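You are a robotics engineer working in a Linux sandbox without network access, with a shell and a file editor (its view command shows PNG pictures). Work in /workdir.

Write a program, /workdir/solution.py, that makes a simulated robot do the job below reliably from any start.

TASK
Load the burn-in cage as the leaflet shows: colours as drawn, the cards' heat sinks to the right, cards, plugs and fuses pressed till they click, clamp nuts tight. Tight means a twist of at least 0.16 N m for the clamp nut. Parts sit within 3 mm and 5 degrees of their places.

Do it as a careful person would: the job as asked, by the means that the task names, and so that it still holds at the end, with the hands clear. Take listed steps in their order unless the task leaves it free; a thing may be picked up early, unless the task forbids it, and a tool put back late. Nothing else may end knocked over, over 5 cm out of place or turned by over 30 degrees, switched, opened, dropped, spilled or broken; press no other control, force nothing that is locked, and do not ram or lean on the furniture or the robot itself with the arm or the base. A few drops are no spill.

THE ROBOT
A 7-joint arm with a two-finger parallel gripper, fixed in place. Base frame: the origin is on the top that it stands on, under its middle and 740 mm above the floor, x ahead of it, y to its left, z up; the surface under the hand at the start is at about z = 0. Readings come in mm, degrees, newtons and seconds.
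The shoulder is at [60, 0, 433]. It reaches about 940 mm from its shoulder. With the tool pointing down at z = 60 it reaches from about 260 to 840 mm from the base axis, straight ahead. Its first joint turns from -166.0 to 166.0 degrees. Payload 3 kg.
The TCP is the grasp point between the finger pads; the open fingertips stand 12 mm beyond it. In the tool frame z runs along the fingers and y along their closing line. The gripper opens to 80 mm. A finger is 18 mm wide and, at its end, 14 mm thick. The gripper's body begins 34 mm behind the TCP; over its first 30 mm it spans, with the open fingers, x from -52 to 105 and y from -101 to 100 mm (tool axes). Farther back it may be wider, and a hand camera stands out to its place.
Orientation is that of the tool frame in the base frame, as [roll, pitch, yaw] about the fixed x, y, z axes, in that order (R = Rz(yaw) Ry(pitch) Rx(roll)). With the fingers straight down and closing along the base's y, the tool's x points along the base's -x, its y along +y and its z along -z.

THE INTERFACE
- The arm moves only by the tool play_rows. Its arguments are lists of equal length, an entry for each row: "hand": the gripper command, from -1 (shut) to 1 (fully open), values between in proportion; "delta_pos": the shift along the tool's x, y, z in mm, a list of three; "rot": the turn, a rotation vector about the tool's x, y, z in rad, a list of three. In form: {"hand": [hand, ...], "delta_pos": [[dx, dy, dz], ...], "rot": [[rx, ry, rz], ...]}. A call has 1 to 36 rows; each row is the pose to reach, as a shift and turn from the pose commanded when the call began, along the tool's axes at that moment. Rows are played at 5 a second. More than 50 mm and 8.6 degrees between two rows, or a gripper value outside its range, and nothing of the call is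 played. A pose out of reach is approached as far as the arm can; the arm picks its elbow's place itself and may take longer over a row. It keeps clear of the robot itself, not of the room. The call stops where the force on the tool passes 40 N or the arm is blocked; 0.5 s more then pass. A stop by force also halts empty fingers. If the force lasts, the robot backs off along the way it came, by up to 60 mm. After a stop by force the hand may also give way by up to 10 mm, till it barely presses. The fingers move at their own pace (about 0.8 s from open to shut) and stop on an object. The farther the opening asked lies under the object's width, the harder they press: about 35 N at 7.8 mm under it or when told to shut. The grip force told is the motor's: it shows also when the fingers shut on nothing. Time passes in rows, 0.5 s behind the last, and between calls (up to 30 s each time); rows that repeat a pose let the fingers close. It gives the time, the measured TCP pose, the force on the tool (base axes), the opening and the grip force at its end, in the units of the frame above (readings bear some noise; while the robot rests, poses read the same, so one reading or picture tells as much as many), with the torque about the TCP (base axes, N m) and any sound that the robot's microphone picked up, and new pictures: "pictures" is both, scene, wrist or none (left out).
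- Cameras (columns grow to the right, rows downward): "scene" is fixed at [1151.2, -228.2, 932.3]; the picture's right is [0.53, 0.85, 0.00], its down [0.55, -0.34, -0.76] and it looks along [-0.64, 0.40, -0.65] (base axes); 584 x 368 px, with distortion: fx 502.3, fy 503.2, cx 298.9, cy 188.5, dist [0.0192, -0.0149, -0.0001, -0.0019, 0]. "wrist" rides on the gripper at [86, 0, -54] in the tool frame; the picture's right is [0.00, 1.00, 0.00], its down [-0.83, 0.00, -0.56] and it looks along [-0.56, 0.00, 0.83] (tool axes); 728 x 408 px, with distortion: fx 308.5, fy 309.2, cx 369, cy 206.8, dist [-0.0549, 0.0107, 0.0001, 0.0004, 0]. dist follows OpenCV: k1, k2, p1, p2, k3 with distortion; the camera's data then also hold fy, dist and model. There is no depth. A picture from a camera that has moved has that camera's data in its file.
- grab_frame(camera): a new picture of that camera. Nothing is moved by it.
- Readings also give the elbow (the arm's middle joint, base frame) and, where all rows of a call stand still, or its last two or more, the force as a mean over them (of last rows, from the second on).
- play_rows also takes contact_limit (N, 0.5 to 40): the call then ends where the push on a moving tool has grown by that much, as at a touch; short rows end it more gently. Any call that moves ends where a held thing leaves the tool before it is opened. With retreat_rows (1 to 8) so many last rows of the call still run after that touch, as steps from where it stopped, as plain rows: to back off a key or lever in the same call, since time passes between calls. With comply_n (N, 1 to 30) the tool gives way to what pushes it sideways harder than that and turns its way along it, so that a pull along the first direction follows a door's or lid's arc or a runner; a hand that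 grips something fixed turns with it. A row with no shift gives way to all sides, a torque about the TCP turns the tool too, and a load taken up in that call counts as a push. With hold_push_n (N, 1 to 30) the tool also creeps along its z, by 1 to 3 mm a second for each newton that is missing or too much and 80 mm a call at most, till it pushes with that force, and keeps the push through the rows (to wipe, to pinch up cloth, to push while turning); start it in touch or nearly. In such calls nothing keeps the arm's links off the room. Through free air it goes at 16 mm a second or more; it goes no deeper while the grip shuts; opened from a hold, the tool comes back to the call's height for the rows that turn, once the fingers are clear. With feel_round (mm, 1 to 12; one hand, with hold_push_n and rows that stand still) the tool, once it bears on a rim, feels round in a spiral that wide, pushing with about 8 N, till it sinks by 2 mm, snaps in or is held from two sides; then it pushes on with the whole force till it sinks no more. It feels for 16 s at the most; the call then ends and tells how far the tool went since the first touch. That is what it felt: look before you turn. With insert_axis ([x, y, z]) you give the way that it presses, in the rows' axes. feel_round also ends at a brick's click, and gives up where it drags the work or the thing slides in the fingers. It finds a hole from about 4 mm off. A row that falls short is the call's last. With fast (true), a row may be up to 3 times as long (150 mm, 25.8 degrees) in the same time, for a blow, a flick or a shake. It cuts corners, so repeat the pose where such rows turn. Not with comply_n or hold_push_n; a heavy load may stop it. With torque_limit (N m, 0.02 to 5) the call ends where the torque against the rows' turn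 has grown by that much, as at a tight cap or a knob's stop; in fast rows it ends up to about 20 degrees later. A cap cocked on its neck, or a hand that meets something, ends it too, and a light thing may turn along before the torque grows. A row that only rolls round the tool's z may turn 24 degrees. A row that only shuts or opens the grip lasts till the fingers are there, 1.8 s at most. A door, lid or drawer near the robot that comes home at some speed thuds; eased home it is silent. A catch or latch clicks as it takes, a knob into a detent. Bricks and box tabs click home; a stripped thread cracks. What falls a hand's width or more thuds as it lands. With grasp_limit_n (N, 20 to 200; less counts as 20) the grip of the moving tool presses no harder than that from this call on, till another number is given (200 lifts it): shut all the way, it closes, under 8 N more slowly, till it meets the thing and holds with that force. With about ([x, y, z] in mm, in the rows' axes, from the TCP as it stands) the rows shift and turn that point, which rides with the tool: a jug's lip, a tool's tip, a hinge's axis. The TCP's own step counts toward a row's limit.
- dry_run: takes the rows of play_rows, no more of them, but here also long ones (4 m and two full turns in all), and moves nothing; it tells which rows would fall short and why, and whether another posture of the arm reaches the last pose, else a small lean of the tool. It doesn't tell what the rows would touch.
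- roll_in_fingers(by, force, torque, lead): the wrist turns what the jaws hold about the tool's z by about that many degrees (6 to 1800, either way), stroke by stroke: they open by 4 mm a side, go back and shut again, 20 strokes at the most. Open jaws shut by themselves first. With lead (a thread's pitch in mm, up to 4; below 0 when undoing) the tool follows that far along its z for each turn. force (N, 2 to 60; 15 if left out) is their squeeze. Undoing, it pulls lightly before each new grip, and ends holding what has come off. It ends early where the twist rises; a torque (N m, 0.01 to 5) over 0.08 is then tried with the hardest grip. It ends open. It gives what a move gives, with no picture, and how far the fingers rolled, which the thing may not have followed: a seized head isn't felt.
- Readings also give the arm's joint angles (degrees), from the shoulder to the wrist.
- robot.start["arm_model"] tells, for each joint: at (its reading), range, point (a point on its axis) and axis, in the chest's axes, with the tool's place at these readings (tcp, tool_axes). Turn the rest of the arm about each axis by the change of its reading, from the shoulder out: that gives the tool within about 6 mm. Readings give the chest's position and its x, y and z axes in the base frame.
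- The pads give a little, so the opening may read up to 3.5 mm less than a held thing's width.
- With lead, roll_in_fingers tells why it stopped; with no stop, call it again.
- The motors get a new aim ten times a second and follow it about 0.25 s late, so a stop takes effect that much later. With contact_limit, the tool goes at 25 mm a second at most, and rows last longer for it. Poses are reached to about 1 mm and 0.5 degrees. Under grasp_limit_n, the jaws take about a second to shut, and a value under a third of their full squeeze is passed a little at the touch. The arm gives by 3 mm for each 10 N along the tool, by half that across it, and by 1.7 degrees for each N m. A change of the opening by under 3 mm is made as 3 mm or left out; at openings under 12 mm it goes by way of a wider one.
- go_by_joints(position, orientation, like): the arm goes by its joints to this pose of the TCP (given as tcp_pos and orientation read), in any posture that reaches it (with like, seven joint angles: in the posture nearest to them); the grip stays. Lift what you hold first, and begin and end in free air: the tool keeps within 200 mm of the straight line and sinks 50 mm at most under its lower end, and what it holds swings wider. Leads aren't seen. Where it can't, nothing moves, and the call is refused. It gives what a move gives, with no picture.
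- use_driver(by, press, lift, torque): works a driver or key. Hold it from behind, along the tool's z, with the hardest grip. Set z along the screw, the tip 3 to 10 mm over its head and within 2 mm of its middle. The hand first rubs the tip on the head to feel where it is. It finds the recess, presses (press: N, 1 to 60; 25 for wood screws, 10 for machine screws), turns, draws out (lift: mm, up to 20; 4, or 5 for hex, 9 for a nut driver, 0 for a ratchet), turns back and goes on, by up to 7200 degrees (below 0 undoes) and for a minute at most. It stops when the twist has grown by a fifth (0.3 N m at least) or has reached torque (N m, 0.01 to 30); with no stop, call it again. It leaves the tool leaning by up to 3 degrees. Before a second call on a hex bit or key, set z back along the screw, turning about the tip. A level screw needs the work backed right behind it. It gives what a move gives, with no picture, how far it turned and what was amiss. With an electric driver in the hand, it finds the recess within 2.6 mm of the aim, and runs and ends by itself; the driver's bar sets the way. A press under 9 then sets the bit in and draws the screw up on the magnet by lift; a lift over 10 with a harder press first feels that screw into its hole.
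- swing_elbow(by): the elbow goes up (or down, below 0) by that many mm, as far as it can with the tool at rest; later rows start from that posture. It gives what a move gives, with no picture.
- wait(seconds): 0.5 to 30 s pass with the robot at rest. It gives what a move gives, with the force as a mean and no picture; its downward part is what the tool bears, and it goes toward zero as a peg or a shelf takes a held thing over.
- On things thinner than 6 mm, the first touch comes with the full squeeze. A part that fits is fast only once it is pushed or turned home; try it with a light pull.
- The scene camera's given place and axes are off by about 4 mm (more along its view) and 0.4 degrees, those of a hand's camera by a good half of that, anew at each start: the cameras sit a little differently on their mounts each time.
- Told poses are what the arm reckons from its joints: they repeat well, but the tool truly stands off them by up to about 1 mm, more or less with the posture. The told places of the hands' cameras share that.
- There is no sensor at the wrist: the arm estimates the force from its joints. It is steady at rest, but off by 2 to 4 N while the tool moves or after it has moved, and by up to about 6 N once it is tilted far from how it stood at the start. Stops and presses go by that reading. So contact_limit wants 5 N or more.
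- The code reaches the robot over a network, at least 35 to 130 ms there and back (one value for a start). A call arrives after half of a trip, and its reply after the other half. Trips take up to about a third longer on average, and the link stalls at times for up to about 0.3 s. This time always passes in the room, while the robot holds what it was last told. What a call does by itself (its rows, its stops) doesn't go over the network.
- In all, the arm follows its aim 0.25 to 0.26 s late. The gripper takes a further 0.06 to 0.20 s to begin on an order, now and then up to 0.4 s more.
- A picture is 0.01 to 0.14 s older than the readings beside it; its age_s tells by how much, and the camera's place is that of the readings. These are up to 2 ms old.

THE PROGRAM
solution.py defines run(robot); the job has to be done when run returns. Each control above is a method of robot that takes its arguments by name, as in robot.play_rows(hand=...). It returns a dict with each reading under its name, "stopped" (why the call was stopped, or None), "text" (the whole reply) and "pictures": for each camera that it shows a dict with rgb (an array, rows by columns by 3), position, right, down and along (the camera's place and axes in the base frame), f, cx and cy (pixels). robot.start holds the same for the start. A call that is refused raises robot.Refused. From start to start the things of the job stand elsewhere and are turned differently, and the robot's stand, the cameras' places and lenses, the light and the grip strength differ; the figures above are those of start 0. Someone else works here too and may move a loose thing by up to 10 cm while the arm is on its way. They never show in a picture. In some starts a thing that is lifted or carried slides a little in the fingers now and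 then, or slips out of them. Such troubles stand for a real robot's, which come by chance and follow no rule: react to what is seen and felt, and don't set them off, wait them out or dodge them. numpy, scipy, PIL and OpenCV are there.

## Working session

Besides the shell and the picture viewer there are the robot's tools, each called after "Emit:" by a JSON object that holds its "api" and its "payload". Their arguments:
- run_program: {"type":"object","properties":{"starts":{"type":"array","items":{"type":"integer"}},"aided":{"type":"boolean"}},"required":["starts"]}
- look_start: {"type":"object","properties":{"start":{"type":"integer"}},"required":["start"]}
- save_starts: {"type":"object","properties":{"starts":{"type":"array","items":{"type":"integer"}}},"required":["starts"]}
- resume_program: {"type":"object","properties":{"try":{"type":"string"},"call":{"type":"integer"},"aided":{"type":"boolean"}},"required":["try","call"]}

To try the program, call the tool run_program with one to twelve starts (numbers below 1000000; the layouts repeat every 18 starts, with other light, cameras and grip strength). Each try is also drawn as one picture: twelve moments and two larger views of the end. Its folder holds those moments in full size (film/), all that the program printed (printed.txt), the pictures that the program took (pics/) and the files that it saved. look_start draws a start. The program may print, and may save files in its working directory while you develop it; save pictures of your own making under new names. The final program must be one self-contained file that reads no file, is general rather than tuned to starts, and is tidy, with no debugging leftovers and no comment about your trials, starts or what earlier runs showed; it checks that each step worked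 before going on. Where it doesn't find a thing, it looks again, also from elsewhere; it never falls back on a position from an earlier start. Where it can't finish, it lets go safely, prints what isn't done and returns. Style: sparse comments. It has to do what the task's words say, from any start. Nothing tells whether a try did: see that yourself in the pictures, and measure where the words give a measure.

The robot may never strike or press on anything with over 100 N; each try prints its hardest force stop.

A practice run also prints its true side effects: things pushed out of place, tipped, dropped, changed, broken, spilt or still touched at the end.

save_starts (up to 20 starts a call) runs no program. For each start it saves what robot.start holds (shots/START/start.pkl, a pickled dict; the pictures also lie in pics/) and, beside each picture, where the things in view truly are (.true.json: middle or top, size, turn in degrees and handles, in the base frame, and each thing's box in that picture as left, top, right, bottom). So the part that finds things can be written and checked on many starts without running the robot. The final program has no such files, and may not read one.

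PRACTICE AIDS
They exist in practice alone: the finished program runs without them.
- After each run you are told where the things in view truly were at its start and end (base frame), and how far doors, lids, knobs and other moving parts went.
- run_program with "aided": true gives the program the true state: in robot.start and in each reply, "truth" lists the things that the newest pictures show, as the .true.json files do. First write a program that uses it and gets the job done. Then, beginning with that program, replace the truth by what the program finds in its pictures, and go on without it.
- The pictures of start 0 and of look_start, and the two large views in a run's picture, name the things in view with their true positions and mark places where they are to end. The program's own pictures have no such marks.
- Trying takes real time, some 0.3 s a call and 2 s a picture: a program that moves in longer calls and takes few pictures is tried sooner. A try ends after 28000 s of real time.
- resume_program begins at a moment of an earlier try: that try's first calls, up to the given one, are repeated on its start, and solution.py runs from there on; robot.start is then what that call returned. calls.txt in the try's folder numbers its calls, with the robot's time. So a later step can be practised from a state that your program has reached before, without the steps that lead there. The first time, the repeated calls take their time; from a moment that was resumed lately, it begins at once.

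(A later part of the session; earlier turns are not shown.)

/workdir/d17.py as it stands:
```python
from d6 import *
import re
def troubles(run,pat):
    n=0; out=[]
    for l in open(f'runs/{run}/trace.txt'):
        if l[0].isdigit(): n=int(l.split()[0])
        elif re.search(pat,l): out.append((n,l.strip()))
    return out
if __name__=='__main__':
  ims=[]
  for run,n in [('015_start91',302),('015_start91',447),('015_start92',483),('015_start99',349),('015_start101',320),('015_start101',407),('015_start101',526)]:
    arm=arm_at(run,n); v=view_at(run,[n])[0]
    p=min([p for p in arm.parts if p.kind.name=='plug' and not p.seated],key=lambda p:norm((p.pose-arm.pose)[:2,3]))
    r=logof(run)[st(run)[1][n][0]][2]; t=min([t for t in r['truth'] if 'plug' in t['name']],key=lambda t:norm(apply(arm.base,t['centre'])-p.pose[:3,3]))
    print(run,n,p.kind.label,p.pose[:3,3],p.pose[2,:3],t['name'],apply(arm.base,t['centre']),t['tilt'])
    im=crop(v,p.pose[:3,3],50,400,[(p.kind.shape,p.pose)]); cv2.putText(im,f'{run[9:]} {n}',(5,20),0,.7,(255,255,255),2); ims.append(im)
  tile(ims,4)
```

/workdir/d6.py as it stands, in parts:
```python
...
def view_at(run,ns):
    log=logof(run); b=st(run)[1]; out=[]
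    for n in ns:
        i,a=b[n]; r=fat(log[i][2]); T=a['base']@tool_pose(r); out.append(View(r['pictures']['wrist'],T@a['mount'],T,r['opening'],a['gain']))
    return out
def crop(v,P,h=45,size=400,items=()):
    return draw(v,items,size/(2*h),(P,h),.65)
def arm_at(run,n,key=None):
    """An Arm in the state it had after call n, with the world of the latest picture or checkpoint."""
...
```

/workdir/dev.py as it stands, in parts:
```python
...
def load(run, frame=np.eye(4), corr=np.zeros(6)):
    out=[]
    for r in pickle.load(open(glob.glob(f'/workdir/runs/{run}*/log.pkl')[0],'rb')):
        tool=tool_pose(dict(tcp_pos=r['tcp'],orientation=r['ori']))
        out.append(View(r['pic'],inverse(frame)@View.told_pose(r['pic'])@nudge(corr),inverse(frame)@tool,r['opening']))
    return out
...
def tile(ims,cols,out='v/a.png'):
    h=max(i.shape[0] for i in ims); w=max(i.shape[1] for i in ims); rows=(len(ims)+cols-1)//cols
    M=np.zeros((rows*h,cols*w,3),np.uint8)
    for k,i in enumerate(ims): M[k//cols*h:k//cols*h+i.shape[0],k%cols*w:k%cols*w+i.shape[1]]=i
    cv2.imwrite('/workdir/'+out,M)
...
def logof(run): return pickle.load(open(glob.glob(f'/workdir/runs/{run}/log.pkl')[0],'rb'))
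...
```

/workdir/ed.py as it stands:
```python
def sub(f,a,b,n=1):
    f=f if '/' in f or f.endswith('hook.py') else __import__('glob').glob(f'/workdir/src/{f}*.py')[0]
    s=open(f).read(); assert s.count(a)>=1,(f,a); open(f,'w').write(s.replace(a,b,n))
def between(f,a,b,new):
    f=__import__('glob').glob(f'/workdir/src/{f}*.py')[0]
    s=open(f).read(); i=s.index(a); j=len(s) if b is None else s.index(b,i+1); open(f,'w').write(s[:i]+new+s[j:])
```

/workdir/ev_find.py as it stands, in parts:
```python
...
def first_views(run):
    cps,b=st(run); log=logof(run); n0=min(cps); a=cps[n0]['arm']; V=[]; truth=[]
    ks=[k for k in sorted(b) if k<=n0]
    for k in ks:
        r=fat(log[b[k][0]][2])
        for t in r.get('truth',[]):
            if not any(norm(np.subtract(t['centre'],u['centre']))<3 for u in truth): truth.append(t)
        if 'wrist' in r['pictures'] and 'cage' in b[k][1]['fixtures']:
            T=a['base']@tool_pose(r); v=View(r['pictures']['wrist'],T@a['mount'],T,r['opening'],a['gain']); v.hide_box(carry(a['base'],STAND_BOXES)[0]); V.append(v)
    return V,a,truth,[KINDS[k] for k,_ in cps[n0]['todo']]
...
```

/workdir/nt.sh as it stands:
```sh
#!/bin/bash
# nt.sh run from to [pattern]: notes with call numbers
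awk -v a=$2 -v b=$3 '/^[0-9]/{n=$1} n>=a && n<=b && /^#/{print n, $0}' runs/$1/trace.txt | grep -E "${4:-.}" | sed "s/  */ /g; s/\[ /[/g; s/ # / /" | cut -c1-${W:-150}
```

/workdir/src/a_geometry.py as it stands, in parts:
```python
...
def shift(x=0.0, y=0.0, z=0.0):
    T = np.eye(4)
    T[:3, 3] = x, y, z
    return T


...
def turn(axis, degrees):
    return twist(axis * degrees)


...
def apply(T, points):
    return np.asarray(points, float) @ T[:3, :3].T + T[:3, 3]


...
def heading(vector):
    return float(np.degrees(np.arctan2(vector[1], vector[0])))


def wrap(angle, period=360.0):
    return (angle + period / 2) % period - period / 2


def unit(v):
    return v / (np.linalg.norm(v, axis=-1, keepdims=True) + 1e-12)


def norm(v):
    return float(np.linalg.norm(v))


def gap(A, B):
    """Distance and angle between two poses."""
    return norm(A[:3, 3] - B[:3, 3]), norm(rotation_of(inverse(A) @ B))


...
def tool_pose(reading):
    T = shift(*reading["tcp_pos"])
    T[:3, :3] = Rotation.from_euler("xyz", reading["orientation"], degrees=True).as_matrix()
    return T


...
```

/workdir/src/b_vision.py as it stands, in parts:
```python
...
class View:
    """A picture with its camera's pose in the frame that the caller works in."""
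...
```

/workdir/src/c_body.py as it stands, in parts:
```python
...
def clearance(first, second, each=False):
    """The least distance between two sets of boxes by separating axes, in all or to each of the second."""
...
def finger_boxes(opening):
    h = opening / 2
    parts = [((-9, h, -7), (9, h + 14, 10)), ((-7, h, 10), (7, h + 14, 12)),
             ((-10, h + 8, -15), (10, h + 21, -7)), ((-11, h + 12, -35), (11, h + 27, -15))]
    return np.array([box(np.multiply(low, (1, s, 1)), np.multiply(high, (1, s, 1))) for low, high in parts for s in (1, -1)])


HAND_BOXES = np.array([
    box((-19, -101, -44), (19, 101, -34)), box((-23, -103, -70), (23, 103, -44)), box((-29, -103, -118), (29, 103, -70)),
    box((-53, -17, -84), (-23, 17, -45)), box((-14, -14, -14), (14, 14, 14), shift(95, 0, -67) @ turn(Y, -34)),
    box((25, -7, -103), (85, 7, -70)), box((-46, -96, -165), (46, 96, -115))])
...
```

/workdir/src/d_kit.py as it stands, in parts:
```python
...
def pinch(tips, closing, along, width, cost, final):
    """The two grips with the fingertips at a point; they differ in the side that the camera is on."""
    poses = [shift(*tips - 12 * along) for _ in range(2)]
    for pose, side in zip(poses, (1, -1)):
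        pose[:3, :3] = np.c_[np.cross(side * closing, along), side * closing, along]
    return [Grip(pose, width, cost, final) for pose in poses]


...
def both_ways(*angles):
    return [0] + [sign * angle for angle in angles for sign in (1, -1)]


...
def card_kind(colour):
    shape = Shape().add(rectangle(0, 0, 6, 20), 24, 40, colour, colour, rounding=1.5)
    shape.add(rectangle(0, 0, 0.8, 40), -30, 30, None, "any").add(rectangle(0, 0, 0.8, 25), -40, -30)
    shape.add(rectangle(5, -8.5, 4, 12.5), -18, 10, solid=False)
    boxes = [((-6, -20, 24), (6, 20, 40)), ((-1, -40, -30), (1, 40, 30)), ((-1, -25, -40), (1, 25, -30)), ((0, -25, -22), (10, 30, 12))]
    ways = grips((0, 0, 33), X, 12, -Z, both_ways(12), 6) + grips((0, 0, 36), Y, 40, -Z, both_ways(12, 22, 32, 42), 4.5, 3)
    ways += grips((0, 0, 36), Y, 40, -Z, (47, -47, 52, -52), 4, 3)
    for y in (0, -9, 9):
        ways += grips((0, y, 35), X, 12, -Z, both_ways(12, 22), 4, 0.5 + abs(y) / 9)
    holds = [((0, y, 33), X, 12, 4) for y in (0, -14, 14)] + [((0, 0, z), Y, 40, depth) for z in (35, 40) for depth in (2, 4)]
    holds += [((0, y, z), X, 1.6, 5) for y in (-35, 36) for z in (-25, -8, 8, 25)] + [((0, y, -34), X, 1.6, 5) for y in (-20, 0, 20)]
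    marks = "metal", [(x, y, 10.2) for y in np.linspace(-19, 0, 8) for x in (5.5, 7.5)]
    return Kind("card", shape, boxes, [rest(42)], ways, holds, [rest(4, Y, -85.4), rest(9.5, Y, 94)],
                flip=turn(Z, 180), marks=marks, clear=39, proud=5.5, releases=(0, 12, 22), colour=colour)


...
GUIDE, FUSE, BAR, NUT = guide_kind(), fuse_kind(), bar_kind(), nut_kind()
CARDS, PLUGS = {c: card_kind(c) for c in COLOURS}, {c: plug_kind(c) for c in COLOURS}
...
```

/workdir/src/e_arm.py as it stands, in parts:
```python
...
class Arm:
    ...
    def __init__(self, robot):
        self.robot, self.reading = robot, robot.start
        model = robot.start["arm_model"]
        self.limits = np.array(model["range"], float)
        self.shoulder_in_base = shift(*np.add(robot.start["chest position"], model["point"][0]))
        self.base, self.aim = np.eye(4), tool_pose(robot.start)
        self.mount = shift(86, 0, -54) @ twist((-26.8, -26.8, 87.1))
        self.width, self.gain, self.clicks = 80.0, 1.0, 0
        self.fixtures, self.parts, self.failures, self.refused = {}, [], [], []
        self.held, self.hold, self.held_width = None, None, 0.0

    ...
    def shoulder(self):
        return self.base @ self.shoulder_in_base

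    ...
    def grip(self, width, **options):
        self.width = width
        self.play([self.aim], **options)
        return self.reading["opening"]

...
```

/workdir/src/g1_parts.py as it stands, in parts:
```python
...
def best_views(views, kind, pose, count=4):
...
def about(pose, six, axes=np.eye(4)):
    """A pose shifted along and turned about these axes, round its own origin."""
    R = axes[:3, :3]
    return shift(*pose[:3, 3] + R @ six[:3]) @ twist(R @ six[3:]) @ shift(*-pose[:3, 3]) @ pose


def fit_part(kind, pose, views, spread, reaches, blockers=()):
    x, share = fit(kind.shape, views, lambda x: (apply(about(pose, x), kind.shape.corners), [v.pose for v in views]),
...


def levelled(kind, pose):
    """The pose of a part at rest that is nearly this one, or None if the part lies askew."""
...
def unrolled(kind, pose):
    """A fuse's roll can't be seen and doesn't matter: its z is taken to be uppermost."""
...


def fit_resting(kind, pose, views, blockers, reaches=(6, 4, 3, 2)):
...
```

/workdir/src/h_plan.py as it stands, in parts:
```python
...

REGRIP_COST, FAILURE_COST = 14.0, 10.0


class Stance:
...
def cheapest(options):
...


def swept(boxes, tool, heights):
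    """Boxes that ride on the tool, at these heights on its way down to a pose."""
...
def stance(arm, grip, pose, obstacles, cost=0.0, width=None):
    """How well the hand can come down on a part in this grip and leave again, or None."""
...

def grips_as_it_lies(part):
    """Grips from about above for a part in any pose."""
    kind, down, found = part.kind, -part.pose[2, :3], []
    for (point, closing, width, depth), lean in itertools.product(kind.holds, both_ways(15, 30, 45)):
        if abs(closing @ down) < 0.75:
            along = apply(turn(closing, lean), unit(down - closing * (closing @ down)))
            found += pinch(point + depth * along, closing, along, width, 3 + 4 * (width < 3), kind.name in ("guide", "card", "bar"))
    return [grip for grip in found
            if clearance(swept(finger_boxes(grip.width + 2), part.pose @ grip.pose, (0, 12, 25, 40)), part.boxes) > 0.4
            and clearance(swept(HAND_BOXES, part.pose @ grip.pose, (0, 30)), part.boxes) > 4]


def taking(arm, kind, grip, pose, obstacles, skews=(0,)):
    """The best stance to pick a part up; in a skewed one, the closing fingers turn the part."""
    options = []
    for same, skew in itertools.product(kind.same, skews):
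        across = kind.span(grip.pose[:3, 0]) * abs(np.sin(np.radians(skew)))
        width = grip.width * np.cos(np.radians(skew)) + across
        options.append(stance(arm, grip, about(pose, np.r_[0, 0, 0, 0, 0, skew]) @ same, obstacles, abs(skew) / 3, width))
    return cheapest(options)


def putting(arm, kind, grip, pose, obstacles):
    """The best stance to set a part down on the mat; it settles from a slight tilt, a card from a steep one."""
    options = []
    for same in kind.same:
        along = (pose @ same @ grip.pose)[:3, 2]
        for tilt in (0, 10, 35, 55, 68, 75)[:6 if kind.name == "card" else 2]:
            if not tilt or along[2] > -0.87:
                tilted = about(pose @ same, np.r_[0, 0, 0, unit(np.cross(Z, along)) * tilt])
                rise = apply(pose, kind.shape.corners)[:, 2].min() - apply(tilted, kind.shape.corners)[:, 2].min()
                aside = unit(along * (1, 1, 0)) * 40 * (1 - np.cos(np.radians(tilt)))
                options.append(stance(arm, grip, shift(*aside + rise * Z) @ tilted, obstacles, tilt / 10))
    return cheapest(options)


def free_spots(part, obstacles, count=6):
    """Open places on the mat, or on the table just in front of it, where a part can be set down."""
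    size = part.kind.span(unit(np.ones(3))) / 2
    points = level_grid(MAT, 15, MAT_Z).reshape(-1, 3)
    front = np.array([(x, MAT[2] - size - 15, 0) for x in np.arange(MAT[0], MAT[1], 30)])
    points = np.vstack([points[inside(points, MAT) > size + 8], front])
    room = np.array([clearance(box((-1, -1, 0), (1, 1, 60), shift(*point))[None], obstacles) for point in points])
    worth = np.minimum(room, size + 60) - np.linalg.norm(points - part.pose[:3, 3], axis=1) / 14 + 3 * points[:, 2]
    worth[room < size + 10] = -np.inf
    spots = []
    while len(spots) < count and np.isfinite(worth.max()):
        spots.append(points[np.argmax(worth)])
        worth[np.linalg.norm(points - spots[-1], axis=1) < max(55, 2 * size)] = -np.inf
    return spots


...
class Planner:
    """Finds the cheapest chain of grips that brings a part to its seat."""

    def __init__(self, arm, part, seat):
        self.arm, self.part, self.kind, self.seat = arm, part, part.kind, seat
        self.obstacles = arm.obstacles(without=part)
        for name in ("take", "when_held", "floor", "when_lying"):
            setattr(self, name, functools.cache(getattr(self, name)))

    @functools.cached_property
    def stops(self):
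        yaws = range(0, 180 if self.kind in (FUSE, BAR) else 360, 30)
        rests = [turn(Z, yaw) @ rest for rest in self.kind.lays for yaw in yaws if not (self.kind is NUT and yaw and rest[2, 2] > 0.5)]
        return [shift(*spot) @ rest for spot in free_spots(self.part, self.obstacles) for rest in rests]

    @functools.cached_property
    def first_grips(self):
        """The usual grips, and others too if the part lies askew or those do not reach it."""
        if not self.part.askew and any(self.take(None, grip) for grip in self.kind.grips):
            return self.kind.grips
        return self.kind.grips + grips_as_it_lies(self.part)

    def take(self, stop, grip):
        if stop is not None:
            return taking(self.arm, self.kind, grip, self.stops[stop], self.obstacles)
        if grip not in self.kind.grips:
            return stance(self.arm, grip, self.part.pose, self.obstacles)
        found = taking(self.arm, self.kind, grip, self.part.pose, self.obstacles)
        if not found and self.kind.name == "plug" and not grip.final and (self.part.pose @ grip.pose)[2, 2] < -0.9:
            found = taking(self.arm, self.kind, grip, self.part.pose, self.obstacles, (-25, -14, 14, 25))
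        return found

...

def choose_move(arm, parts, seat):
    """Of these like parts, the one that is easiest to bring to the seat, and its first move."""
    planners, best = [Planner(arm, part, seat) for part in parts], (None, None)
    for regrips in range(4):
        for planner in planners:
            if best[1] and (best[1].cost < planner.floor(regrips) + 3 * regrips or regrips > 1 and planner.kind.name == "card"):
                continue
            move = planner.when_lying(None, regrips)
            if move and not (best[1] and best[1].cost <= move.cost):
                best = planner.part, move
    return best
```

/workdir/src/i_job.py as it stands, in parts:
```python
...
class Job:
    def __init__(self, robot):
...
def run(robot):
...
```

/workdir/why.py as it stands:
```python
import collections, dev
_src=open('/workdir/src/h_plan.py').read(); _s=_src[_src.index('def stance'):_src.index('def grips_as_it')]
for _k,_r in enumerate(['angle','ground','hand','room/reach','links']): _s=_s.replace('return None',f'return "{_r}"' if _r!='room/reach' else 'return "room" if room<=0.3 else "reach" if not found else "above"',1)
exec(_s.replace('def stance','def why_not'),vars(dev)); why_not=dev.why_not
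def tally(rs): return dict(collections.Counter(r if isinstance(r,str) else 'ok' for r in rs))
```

```bash
cd /workdir && python3 - <<'E'
from ed import *
between('g1','def fit_resting','def fit_askew','''def fit_resting(kind, start, views, blockers, reaches=(6, 4, 3, 2)):
    """A part's pose and the share of its outline seen; it is taken to lie level unless it clearly does not."""
    tilt = 0.5 if kind.name == "card" and start[2, 2] > 0.995 else 4
    pose, share = fit_part(kind, start, views, (3, 3, 2, tilt, tilt, 6), reaches, blockers)
    pose = unrolled(kind, pose)
    for flat, its_reaches in ((levelled(kind, pose), (3, 2, 2)), (levelled(kind, start), reaches)):
        if flat is not None:
            flat, flat_share = fit_part(kind, flat, views, (2, 2, 0.15, 0.1, 0.1, 3), its_reaches, blockers)
            if flat_share > 0.88 * share:
                return flat, max(share, flat_share)
    return pose, share


''')
E
for s in 74 81 83; do echo == $s; ./nt.sh 014_start$s 100 2000 "TROU|dropped|fallen" | awk '!/fallen/ || $NF>0.5' | cut -c1-110 | tail -9; done
cat > d20.py <<'E'
from d17 import *
ims=[]
for a in sys.argv[1:]:
    run,n,*P=a.split(':'); n=int(n); arm=arm_at(run,n); b=st(run)[1]; P=np.array(P,float)
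    V=view_at(run,[k for k in sorted(b) if n-110<k<=n and 'wrist' in logof.cache[run][b[k][0]][2]['pictures']]) if 0 else None
    log=logof(run); V=[]
    for k in sorted(b):
        if n-75<k<=n:
            i,s=b[k]; r=log[i][2]
            if 'wrist' in r['pictures']:
                r=fat(r); T=s['base']@tool_pose(r); V.append(View(r['pictures']['wrist'],T@s['mount'],T,r['opening'],s['gain']))
    cards=[p for p in arm.parts if p.kind.name=='card' and norm(p.pose[:3,3]-P)<25]
    for v in best_views(V,CARDS['red'],shift(*P),3):
        v.rgb=np.clip(v.rgb,0,255); im=crop(v,P,100,400,[(p.kind.shape,p.pose) for p in cards]); cv2.putText(im,run[9:]+' '+str(n),(5,20),0,.7,(255,255,255),2); ims.append(im)
    print(run,[(p.kind.label,p.pose[:3].round(2).tolist()) for p in cards],'shoulder',arm.shoulder[:3,3])
tile(ims,3)
E
```

```text
== 74
338 fallen blue card [-280. -68. 30.] [-299.17 -44.71 35.92] [-0.89 0.28 -0.35] 0.74
346 fallen yellow card [-250. 10. 24.] [-220.85 27.62 34.51] [0.91 0.41 -0.09] 0.8
346 TROUBLE no blue card was found within reach
381 fallen blue card [-280. -68. 30.] [-298.49 -45.17 34.3 ] [-0.9 0.27 -0.35] 0.74
389 fallen yellow card [-250. 10. 24.] [-220.76 27.62 34.14] [0.91 0.41 -0.09] 0.81
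389 TROUBLE no blue card was found within reach
424 fallen blue card [-280. -68. 30.] [-299.14 -44.93 35.81] [-0.89 0.29 -0.35] 0.73
432 fallen yellow card [-250. 10. 24.] [-220.73 27.68 34.77] [0.91 0.41 -0.1 ] 0.8
432 TROUBLE no blue card was found within reach
== 81
359 fallen yellow card [-136. 16. 30.] [-167.01 12.09 32.18] [-0.9 -0.38 -0.24] 0.78
366 fallen red card [-268. 64. 66.] [-264.8 30.27 59.33] [0.37 -0.82 0.44] 0.77
366 TROUBLE no yellow card was found within reach
402 fallen yellow card [-136. 16. 30.] [-166.85 12.04 31.56] [-0.9 -0.38 -0.23] 0.76
409 fallen red card [-268. 64. 66.] [-264.74 30.35 59.23] [0.38 -0.82 0.44] 0.76
409 TROUBLE no yellow card was found within reach
445 fallen yellow card [-136. 16. 30.] [-166.83 12.03 31.66] [-0.9 -0.38 -0.23] 0.81
452 fallen red card [-268. 64. 60.] [-264.51 30.11 59.32] [0.38 -0.82 0.43] 0.75
452 TROUBLE no yellow card was found within reach
== 83
416 TROUBLE no red card was found within reach
459 fallen red card [-208. -50. 6.] [-220.14 -12.38 51.71] [-0.98 0.21 -0. ] 0.68
459 TROUBLE no red card was found within reach
503 fallen red card [-208. -50. 6.] [-220.11 -12.68 52.09] [-0.98 0.22 -0.01] 0.67
503 TROUBLE no red card was found within reach
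547 fallen red card [-208. -50. 6.] [-219.92 -12.52 51.55] [-0.98 0.2 0. ] 0.68
547 TROUBLE no red card was found within reach
593 fallen red card [-208. -50. 6.] [-220.2 -12.33 52.2 ] [-0.98 0.21 -0.02] 0.68
593 TROUBLE no red card was found within reach
```

```bash
cd /workdir && python3 d20.py 014_start74:346:-299:-45:35 014_start74:346:-221:27:34 014_start81:366:-167:12:32 014_start83:459:-220:-12:52 | cut -c1-250; python3 -c "
import cv2; im=cv2.imread('/workdir/v/a.png'); cv2.imwrite('/workdir/v/a.png',cv2.resize(im,None,fx=.85,fy=.85))"
```

```text
014_start74 [('blue card', [[0.03, 0.82, 0.57, -299.17], [0.45, 0.5, -0.74, -44.71], [-0.89, 0.28, -0.35, 35.92]])] shoulder [433.81 364.36 433.  ]
014_start74 [('yellow card', [[-0.0, -0.23, -0.97, -220.85], [-0.42, 0.88, -0.2, 27.62], [0.91, 0.41, -0.09, 34.51]])] shoulder [433.81 364.36 433.  ]
014_start81 [('yellow card', [[-0.23, -0.05, 0.97, -167.01], [-0.38, 0.92, -0.04, 12.09], [-0.9, -0.38, -0.24, 32.18]])] shoulder [452.35 320.12 433.  ]
014_start83 [('red card', [[0.21, 0.98, 0.01, -220.14], [0.01, 0.0, -1.0, -12.38], [-0.98, 0.21, -0.0, 51.71]])] shoulder [-211.51 -245.22  433.1 ]
```

View /workdir/v/a.png

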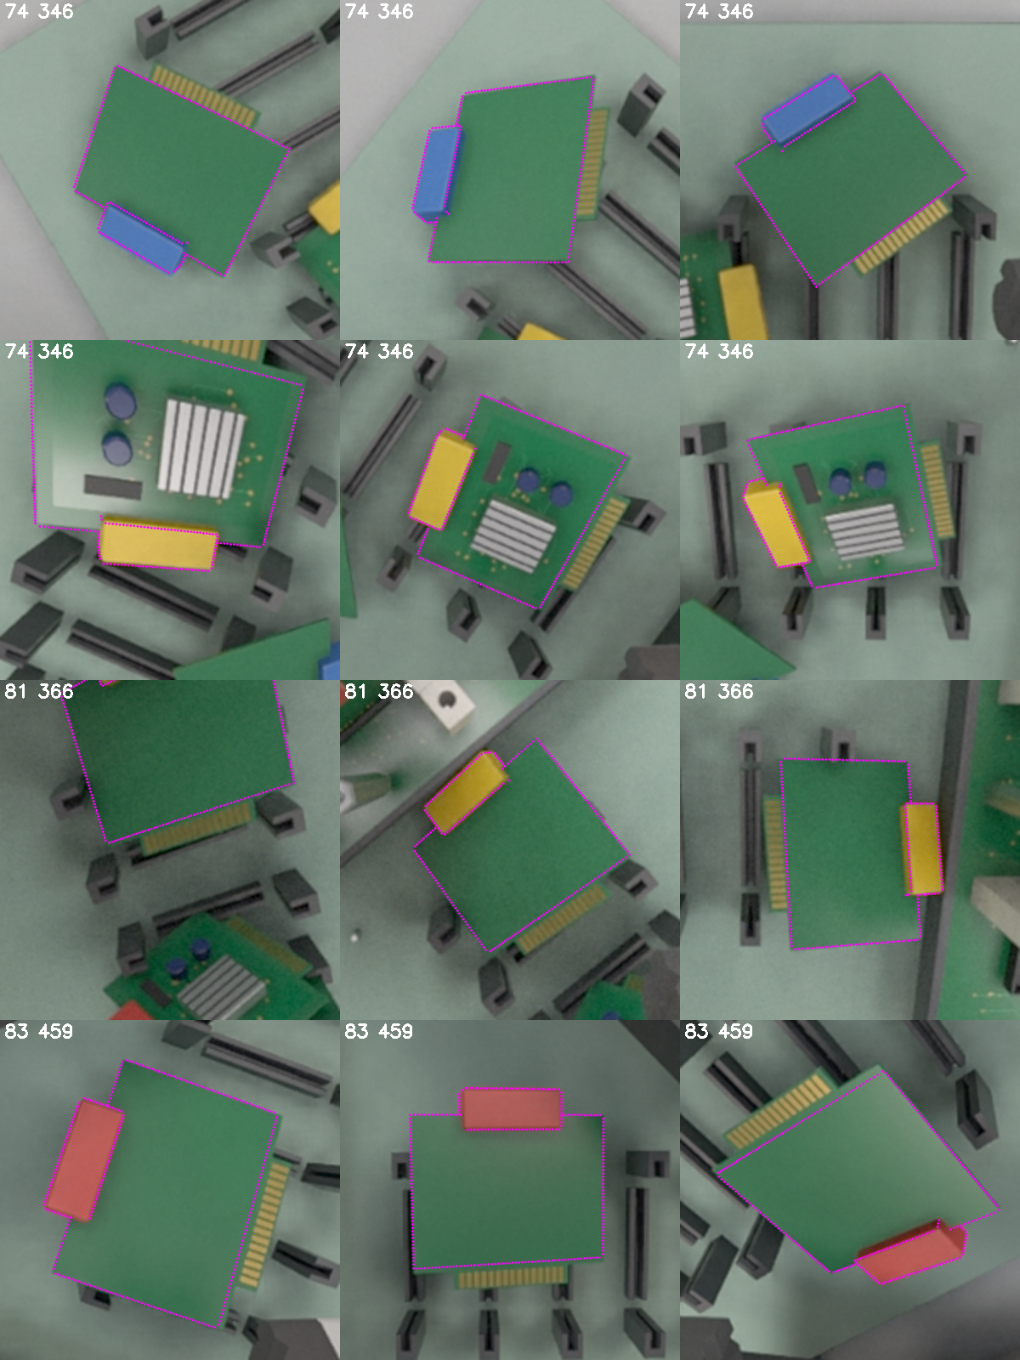

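```bash
cd /workdir && cat > d21.py <<'E'
from d17 import *
from why import *
def desc(st):
    T = st.tool; return f"{T[:3,3].round().astype(int).tolist()} yaw{heading(np.cross(T[:3,1],Z)*-1):.0f} lean{np.degrees(np.arcsin(-T[2,0])):.0f}/{np.degrees(np.arcsin(T[2,1])):.0f} w{st.grip.width:.0f}+{st.opening-st.grip.width:.0f} c{st.cost:.1f}"
def case(a):
    run,n,*P=a.split(':'); n=int(n); b=st(run)[1]; arm=arm_at(run,min(k for k in b if k>n)); P=np.array(P,float); arm.failures=[]
    part=min([p for p in arm.parts if p.kind.name=='card'],key=lambda p:norm(p.pose[:3,3]-P))
    cps=st(run)[0]; todo=cps[max(k for k in cps if k<=n)]['todo']
    seat=[s for k,s in todo if k==part.kind.label][0]
    return arm,part,seat
if __name__=='__main__':
  for a in sys.argv[1:]:
    arm,part,seat=case(a); pl=Planner(arm,part,seat); gs=grips_as_it_lies(part); t=time.process_time()
    print(a,part.kind.label,len(gs),{w:tally(why_not(arm,g,part.pose,pl.obstacles) for g in gs if g.width==w) for w in {g.width for g in gs}})
    p,m=choose_move(arm,[part],seat); print('   ',m and (round(m.cost),desc(m.take),desc(m.put),m.rest is None),round(time.process_time()-t))
E
python3 d21.py 014_start74:346:-299:-45:35 014_start74:346:-221:27:34 014_start81:366:-167:12:32 014_start81:366:-265:30:59 014_start83:459:-220:-12:52
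```

```text
014_start74:346:-299:-45:35 blue card 12 {40: {'ground': 12}}
    None 1
014_start74:346:-221:27:34 yellow card 16 {40: {'room': 4, 'hand': 8, 'ground': 4}}
    None 1
014_start81:366:-167:12:32 yellow card 16 {40: {'ground': 16}}
    None 1
014_start81:366:-265:30:59 red card 86 {1.6: {'room': 56}, 12: {'room': 29, 'hand': 1}}
    None 3
014_start83:459:-220:-12:52 red card 18 {40: {'hand': 18}}
    None 1
```

```bash
cd /workdir && for r in runs/01[0-5]*; do awk -v r=${r#runs/} '/^[0-9]/{n=$1; c=$2} /^# dropped/{d=n} /^# move/{m++} /TROUBLE.*slipped/{ if (n-d>2 && n-l>2) print r, "call",n,c,"carry",m,$4,$5; l=n}' $r/trace.txt; done; for r in runs/01[0-5]*; do echo -n "${r#runs/0}:$(grep -c '^# move' $r/trace.txt) "; done | sed 's/_start/./g'
```

```text
010_start36 call 103 play carry 4 blue card
010_start36 call 144 play carry 5 blue card
010_start39 call 49 play carry 1 guide slipped
014_start72 call 636 go_b carry 10 yellow card
014_start81 call 131 play carry 4 red card
014_start86 call 207 play carry 6 yellow card
014_start86 call 396 play carry 11 red card
015_start101 call 53 play carry 1 guide slipped
015_start91 call 119 play carry 5 yellow card
10.36:5 10.38:28 10.39:27 10.45:27 10.47:0 10.50:30 11.54:0 11.56:0 11.57:0 11.63:0 11.65:0 11.68:0 12.54:0 12.56:0 12.57:0 12.63:0 12.65:0 12.68:0 13.54:0 13.56:0 13.57:0 13.63:0 13.65:0 13.68:0 14.72:13 14.73:20 14.74:9 14.81:8 14.83:10 14.86:16 15.101:30 15.104:0 15.90:28 15.91:21 15.92:23 15.99:26 
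```

```bash
cd /workdir && cat > e5.py <<'E'
from ed import *
between('h','def grips_as_it_lies','def taking','''def grips_as_it_lies(part, skews=((0, 0),)):
    """Grips from about above for a part in any pose; skews (roll, yaw) turn the closing line off square."""
    kind, down, found = part.kind, -part.pose[2, :3], []
    for (point, square, width, depth), (roll, yaw) in itertools.product(kind.holds, skews):
        closing = apply(turn(down, yaw) @ turn(unit(np.cross(square, down)), roll), square)
        skew = np.sqrt(max(0, 1 - (closing @ square) ** 2))
        if abs(closing @ down) < (0.6 if roll else 0.75):
            for lean in both_ways(15, 30, 45):
                along = apply(turn(closing, lean), unit(down - closing * (closing @ down)))
                cost = 3 + 4 * (width < 3) + 6 * (depth < 2) + 25 * skew
                final = kind.name in ("guide", "card", "bar") and skew < 0.01 and depth >= 2
                found += pinch(point + depth * along, closing, along, width * (closing @ square) + 14 * skew, cost, final)
    return [grip for grip in found
            if clearance(swept(finger_boxes(grip.width + 2), part.pose @ grip.pose, (0, 12, 25, 40)), part.boxes) > 0.4
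            and clearance(swept(HAND_BOXES, part.pose @ grip.pose, (0, 30)), part.boxes) > 4]


''')
between('h','def putting','def free_spots','''def putting(arm, kind, grip, pose, obstacles):
    """The best stance to set a part down on the mat; it settles from a slight tilt, a card from a steep one."""
    options = []
    for same in kind.same:
        start = pose @ same
        closing = (start @ grip.pose)[:3, 1]
        if kind.name == "card" and abs(closing[2]) < 0.6:
            start = about(start, np.r_[0, 0, 0, unit(np.cross(Z, closing)) * np.degrees(np.arcsin(closing[2]))])
        along = (start @ grip.pose)[:3, 2]
        for tilt in (0, 10, 35, 55, 68, 75)[:6 if kind.name == "card" else 2]:
            if not tilt or along[2] > -0.87:
                tilted = about(start, np.r_[0, 0, 0, unit(np.cross(Z, along)) * tilt])
                rise = apply(pose, kind.shape.corners)[:, 2].min() - apply(tilted, kind.shape.corners)[:, 2].min()
                aside = unit(along * (1, 1, 0)) * 40 * (1 - np.cos(np.radians(tilt)))
                options.append(stance(arm, grip, shift(*aside + rise * Z) @ tilted, obstacles, tilt / 10))
    return cheapest(options)


''')
between('h','    @functools.cached_property\n    def first_grips','    def take(self','''    @functools.cached_property
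    def first_grips(self):
        """The usual grips, and others too if the part lies askew or those do not reach it."""
        if self.skewed:
            return grips_as_it_lies(self.part, SKEWS)
        if not self.part.askew and any(self.take(None, grip) for grip in self.kind.grips):
            return self.kind.grips
        return self.kind.grips + grips_as_it_lies(self.part)

''')
sub('h','''    def __init__(self, arm, part, seat):
        self.arm, self.part, self.kind, self.seat = arm, part, part.kind, seat''','''    def __init__(self, arm, part, seat, skewed=False):
        self.arm, self.part, self.kind, self.seat, self.skewed = arm, part, part.kind, seat, skewed''')
sub('h','''def choose_move(arm, parts, seat):''','''def choose_move(arm, parts, seat, skewed=False):''')
sub('h','''Planner(arm, part, seat) for part''','''Planner(arm, part, seat, skewed) for part''')
sub('h','''REGRIP_COST, FAILURE_COST = 14.0, 10.0
''','''REGRIP_COST, FAILURE_COST = 14.0, 10.0
SKEWS = list(itertools.product(both_ways(12, 24), both_ways(12, 24)))[1:]
''')
sub('d','''    marks = "metal"''','''    holds += [((x, y, 32), Z, 16, 1.2) for x in (-3.5, 3.5) for y in (0, -11, 11)]
    marks = "metal"''')
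E
python3 e5.py; cat > mk_fallen.py <<'E'
from d21 import *
import os
out=[]
for run in sorted(os.listdir('runs')):
    if run[:3]<'013' or not os.path.exists(f'runs/{run}/states.pkl'): continue
    cps,b=st(run); seen=[]
    for n,c in sorted(cps.items()):
        for i,p in enumerate(c['arm']['parts']):
            k=KINDS[p['kind']]
            if k.name in('card','guide') and not p['seated'] and abs(p['pose'][2,2])<.98 and not any(gap(p['pose'],q)[0]<12 for q in seen):
                seen.append(p['pose']); seats_=[s for kk,s in c['todo'] if kk==k.label]
                if seats_ and 'refused' not in c['arm'] or seats_: out.append((run,n,i,seats_[0]))
pickle.dump(out,open('fallen.pkl','wb')); print(len(out))
E
python3 mk_fallen.py; cat > ev_plan.py <<'E'
from d21 import *
import multiprocessing as mp
def one(c):
    run,n,i,seat=c; arm=arm_at(run,n); arm.failures=[]; part=arm.parts[i]; t=time.process_time(); sk=0
    p,m=choose_move(arm,[part],seat)
    if not m: sk=1; p,m=choose_move(arm,[part],seat,True)
    s=f"{run[4:]}:{n} {part.kind.label[0]}{part.kind.name[0]} {part.pose[:3,3].round().astype(int).tolist()} {part.pose[2,:3].round(1)} {'SKEW' if sk else ''} t{time.process_time()-t:.0f} "
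    if m: return s+f"c{m.cost:.0f} w{m.take.grip.width:.0f} {'seat' if m.rest is None else 'lay'}"
    pl=Planner(arm,part,seat); return s+str(tally(why_not(arm,g,part.pose,pl.obstacles) for g in grips_as_it_lies(part,SKEWS)))
if __name__=='__main__':
    with mp.Pool(2) as p:
        for s in p.imap(one,pickle.load(open('fallen.pkl','rb'))): print(s.replace('  ',' '))
E
time python3 ev_plan.py
```

```text
23
start72:125 rc [-242, 14, 62] [-0.1 0.6 0.8] t3 c17 w12 seat
start72:283 bc [-154, 36, 50] [-0.4 0. -0.9] t3 c60 w2 lay
start72:626 yc [-153, 24, 97] [-1.  0.  0.2] t2 c18 w40 seat
start72:933 bc [-166, 36, 41] [-0.8 0.2 -0.5] SKEW t7 c84 w7 lay
start73:423 yc [-318, 34, 54] [ 0.1 -0.4 0.9] t4 c2 w12 seat
start73:579 bc [-204, 109, 18] [-1. -0. -0.1] t6 c71 w40 lay
start73:917 bc [-287, 131, 15] [-1. 0. -0.] t3 c49 w40 lay
start73:917 rc [-109, -93, 45] [-0.6 -0. -0.8] SKEW t7 c80 w5 lay
start74:132 rc [-234, 18, 61] [-0.2 0.6 0.8] t4 c20 w2 seat
start74:213 yc [-221, 28, 35] [ 0.9 0.4 -0.1] SKEW t4 {'hand': 36, 'ground': 32}
start74:303 bc [-299, -45, 35] [-0.9 0.3 -0.4] SKEW t3 {'reach': 31, 'ground': 41}
start81:124 rc [-262, 24, 60] [ 0.3 -0.7 0.7] t4 c14 w40 seat
start81:262 yc [-167, 12, 33] [-0.9 -0.4 -0.2] SKEW t3 {'ground': 43, 'hand': 55}
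start83:288 yc [-315, 35, 53] [-0.4 0.6 0.7] t5 c23 w2 seat
start83:288 rc [-260, -12, 45] [-0.4 0.9 -0. ] t4 c63 w2 lay
start83:397 rc [-220, -13, 52] [-1.  0.2 -0. ] SKEW t8 c103 w42 lay
start86:244 rc [-273, -12, 48] [ 0.1 1. -0. ] t5 c59 w2 lay
start86:298 yc [-296, 20, 48] [-1. -0.1 0.1] t3 c30 w40 seat
start86:298 rc [-261, -18, 46] [-0.3 0.9 -0. ] t5 c52 w12 lay
start86:390 rc [-197, 3, 39] [-0.9 -0.  0.5] t2 c10 w40 seat
start86:495 rc [34, -160, 9] [-1. -0. -0.1] t7 c76 w40 lay
start86:580 rc [132, -155, 5] [ 1. -0.  0.1] t4 c19 w40 seat
start92:255 bc [-286, 132, 14] [1. 0. 0.] t2 c14 w40 seat
real	0m57.839s
user	1m49.123s
sys	0m1.572s
```

```bash
cd /workdir && cat > d22.py <<'E'
from d17 import *
import os
ims=[]; cases=[]
for run in [r for r in sorted(os.listdir('runs')) if r[:3] in ('012','010')]:
    log=logof(run); b=st(run)[1]; seen=[]
    for n in sorted(b):
        i,a=b[n]; r=log[i][2]
        for t in r.get('truth',[]):
            if 'guide' in t['name'] and t['tilt']>10 and a.get('held') is None and not any(norm(np.subtract(t['centre'],c))<8 for c in seen):
                seen.append(t['centre']); P=apply(a['base'],t['centre']); print(run,n,P.round(),t['tilt'],round(wrap(t['yaw']+heading(a['base'][:,0]))))
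                ks=[k for k in sorted(b) if n<=k<n+45 and 'wrist' in log[b[k][0]][2]['pictures']]; cases.append((run,ks,P))
                for v in best_views(view_at(run,ks),GUIDE,shift(*P),2): v.rgb=np.clip(v.rgb,0,255); ims.append(crop(v,P,190,500))
pickle.dump(cases,open('gcases.pkl','wb')); tile(ims[:6],3)
E
python3 d22.py
```

```text
Traceback (most recent call last):
  File "/workdir/d22.py", line 13, in <module>
    pickle.dump(cases,open('gcases.pkl','wb')); tile(ims[:6],3)
                                                ~~~~^^^^^^^^^^^
  File "/workdir/dev.py", line 30, in tile
    h=max(i.shape[0] for i in ims); w=max(i.shape[1] for i in ims); rows=(len(ims)+cols-1)//cols
ValueError: max() iterable argument is empty
```

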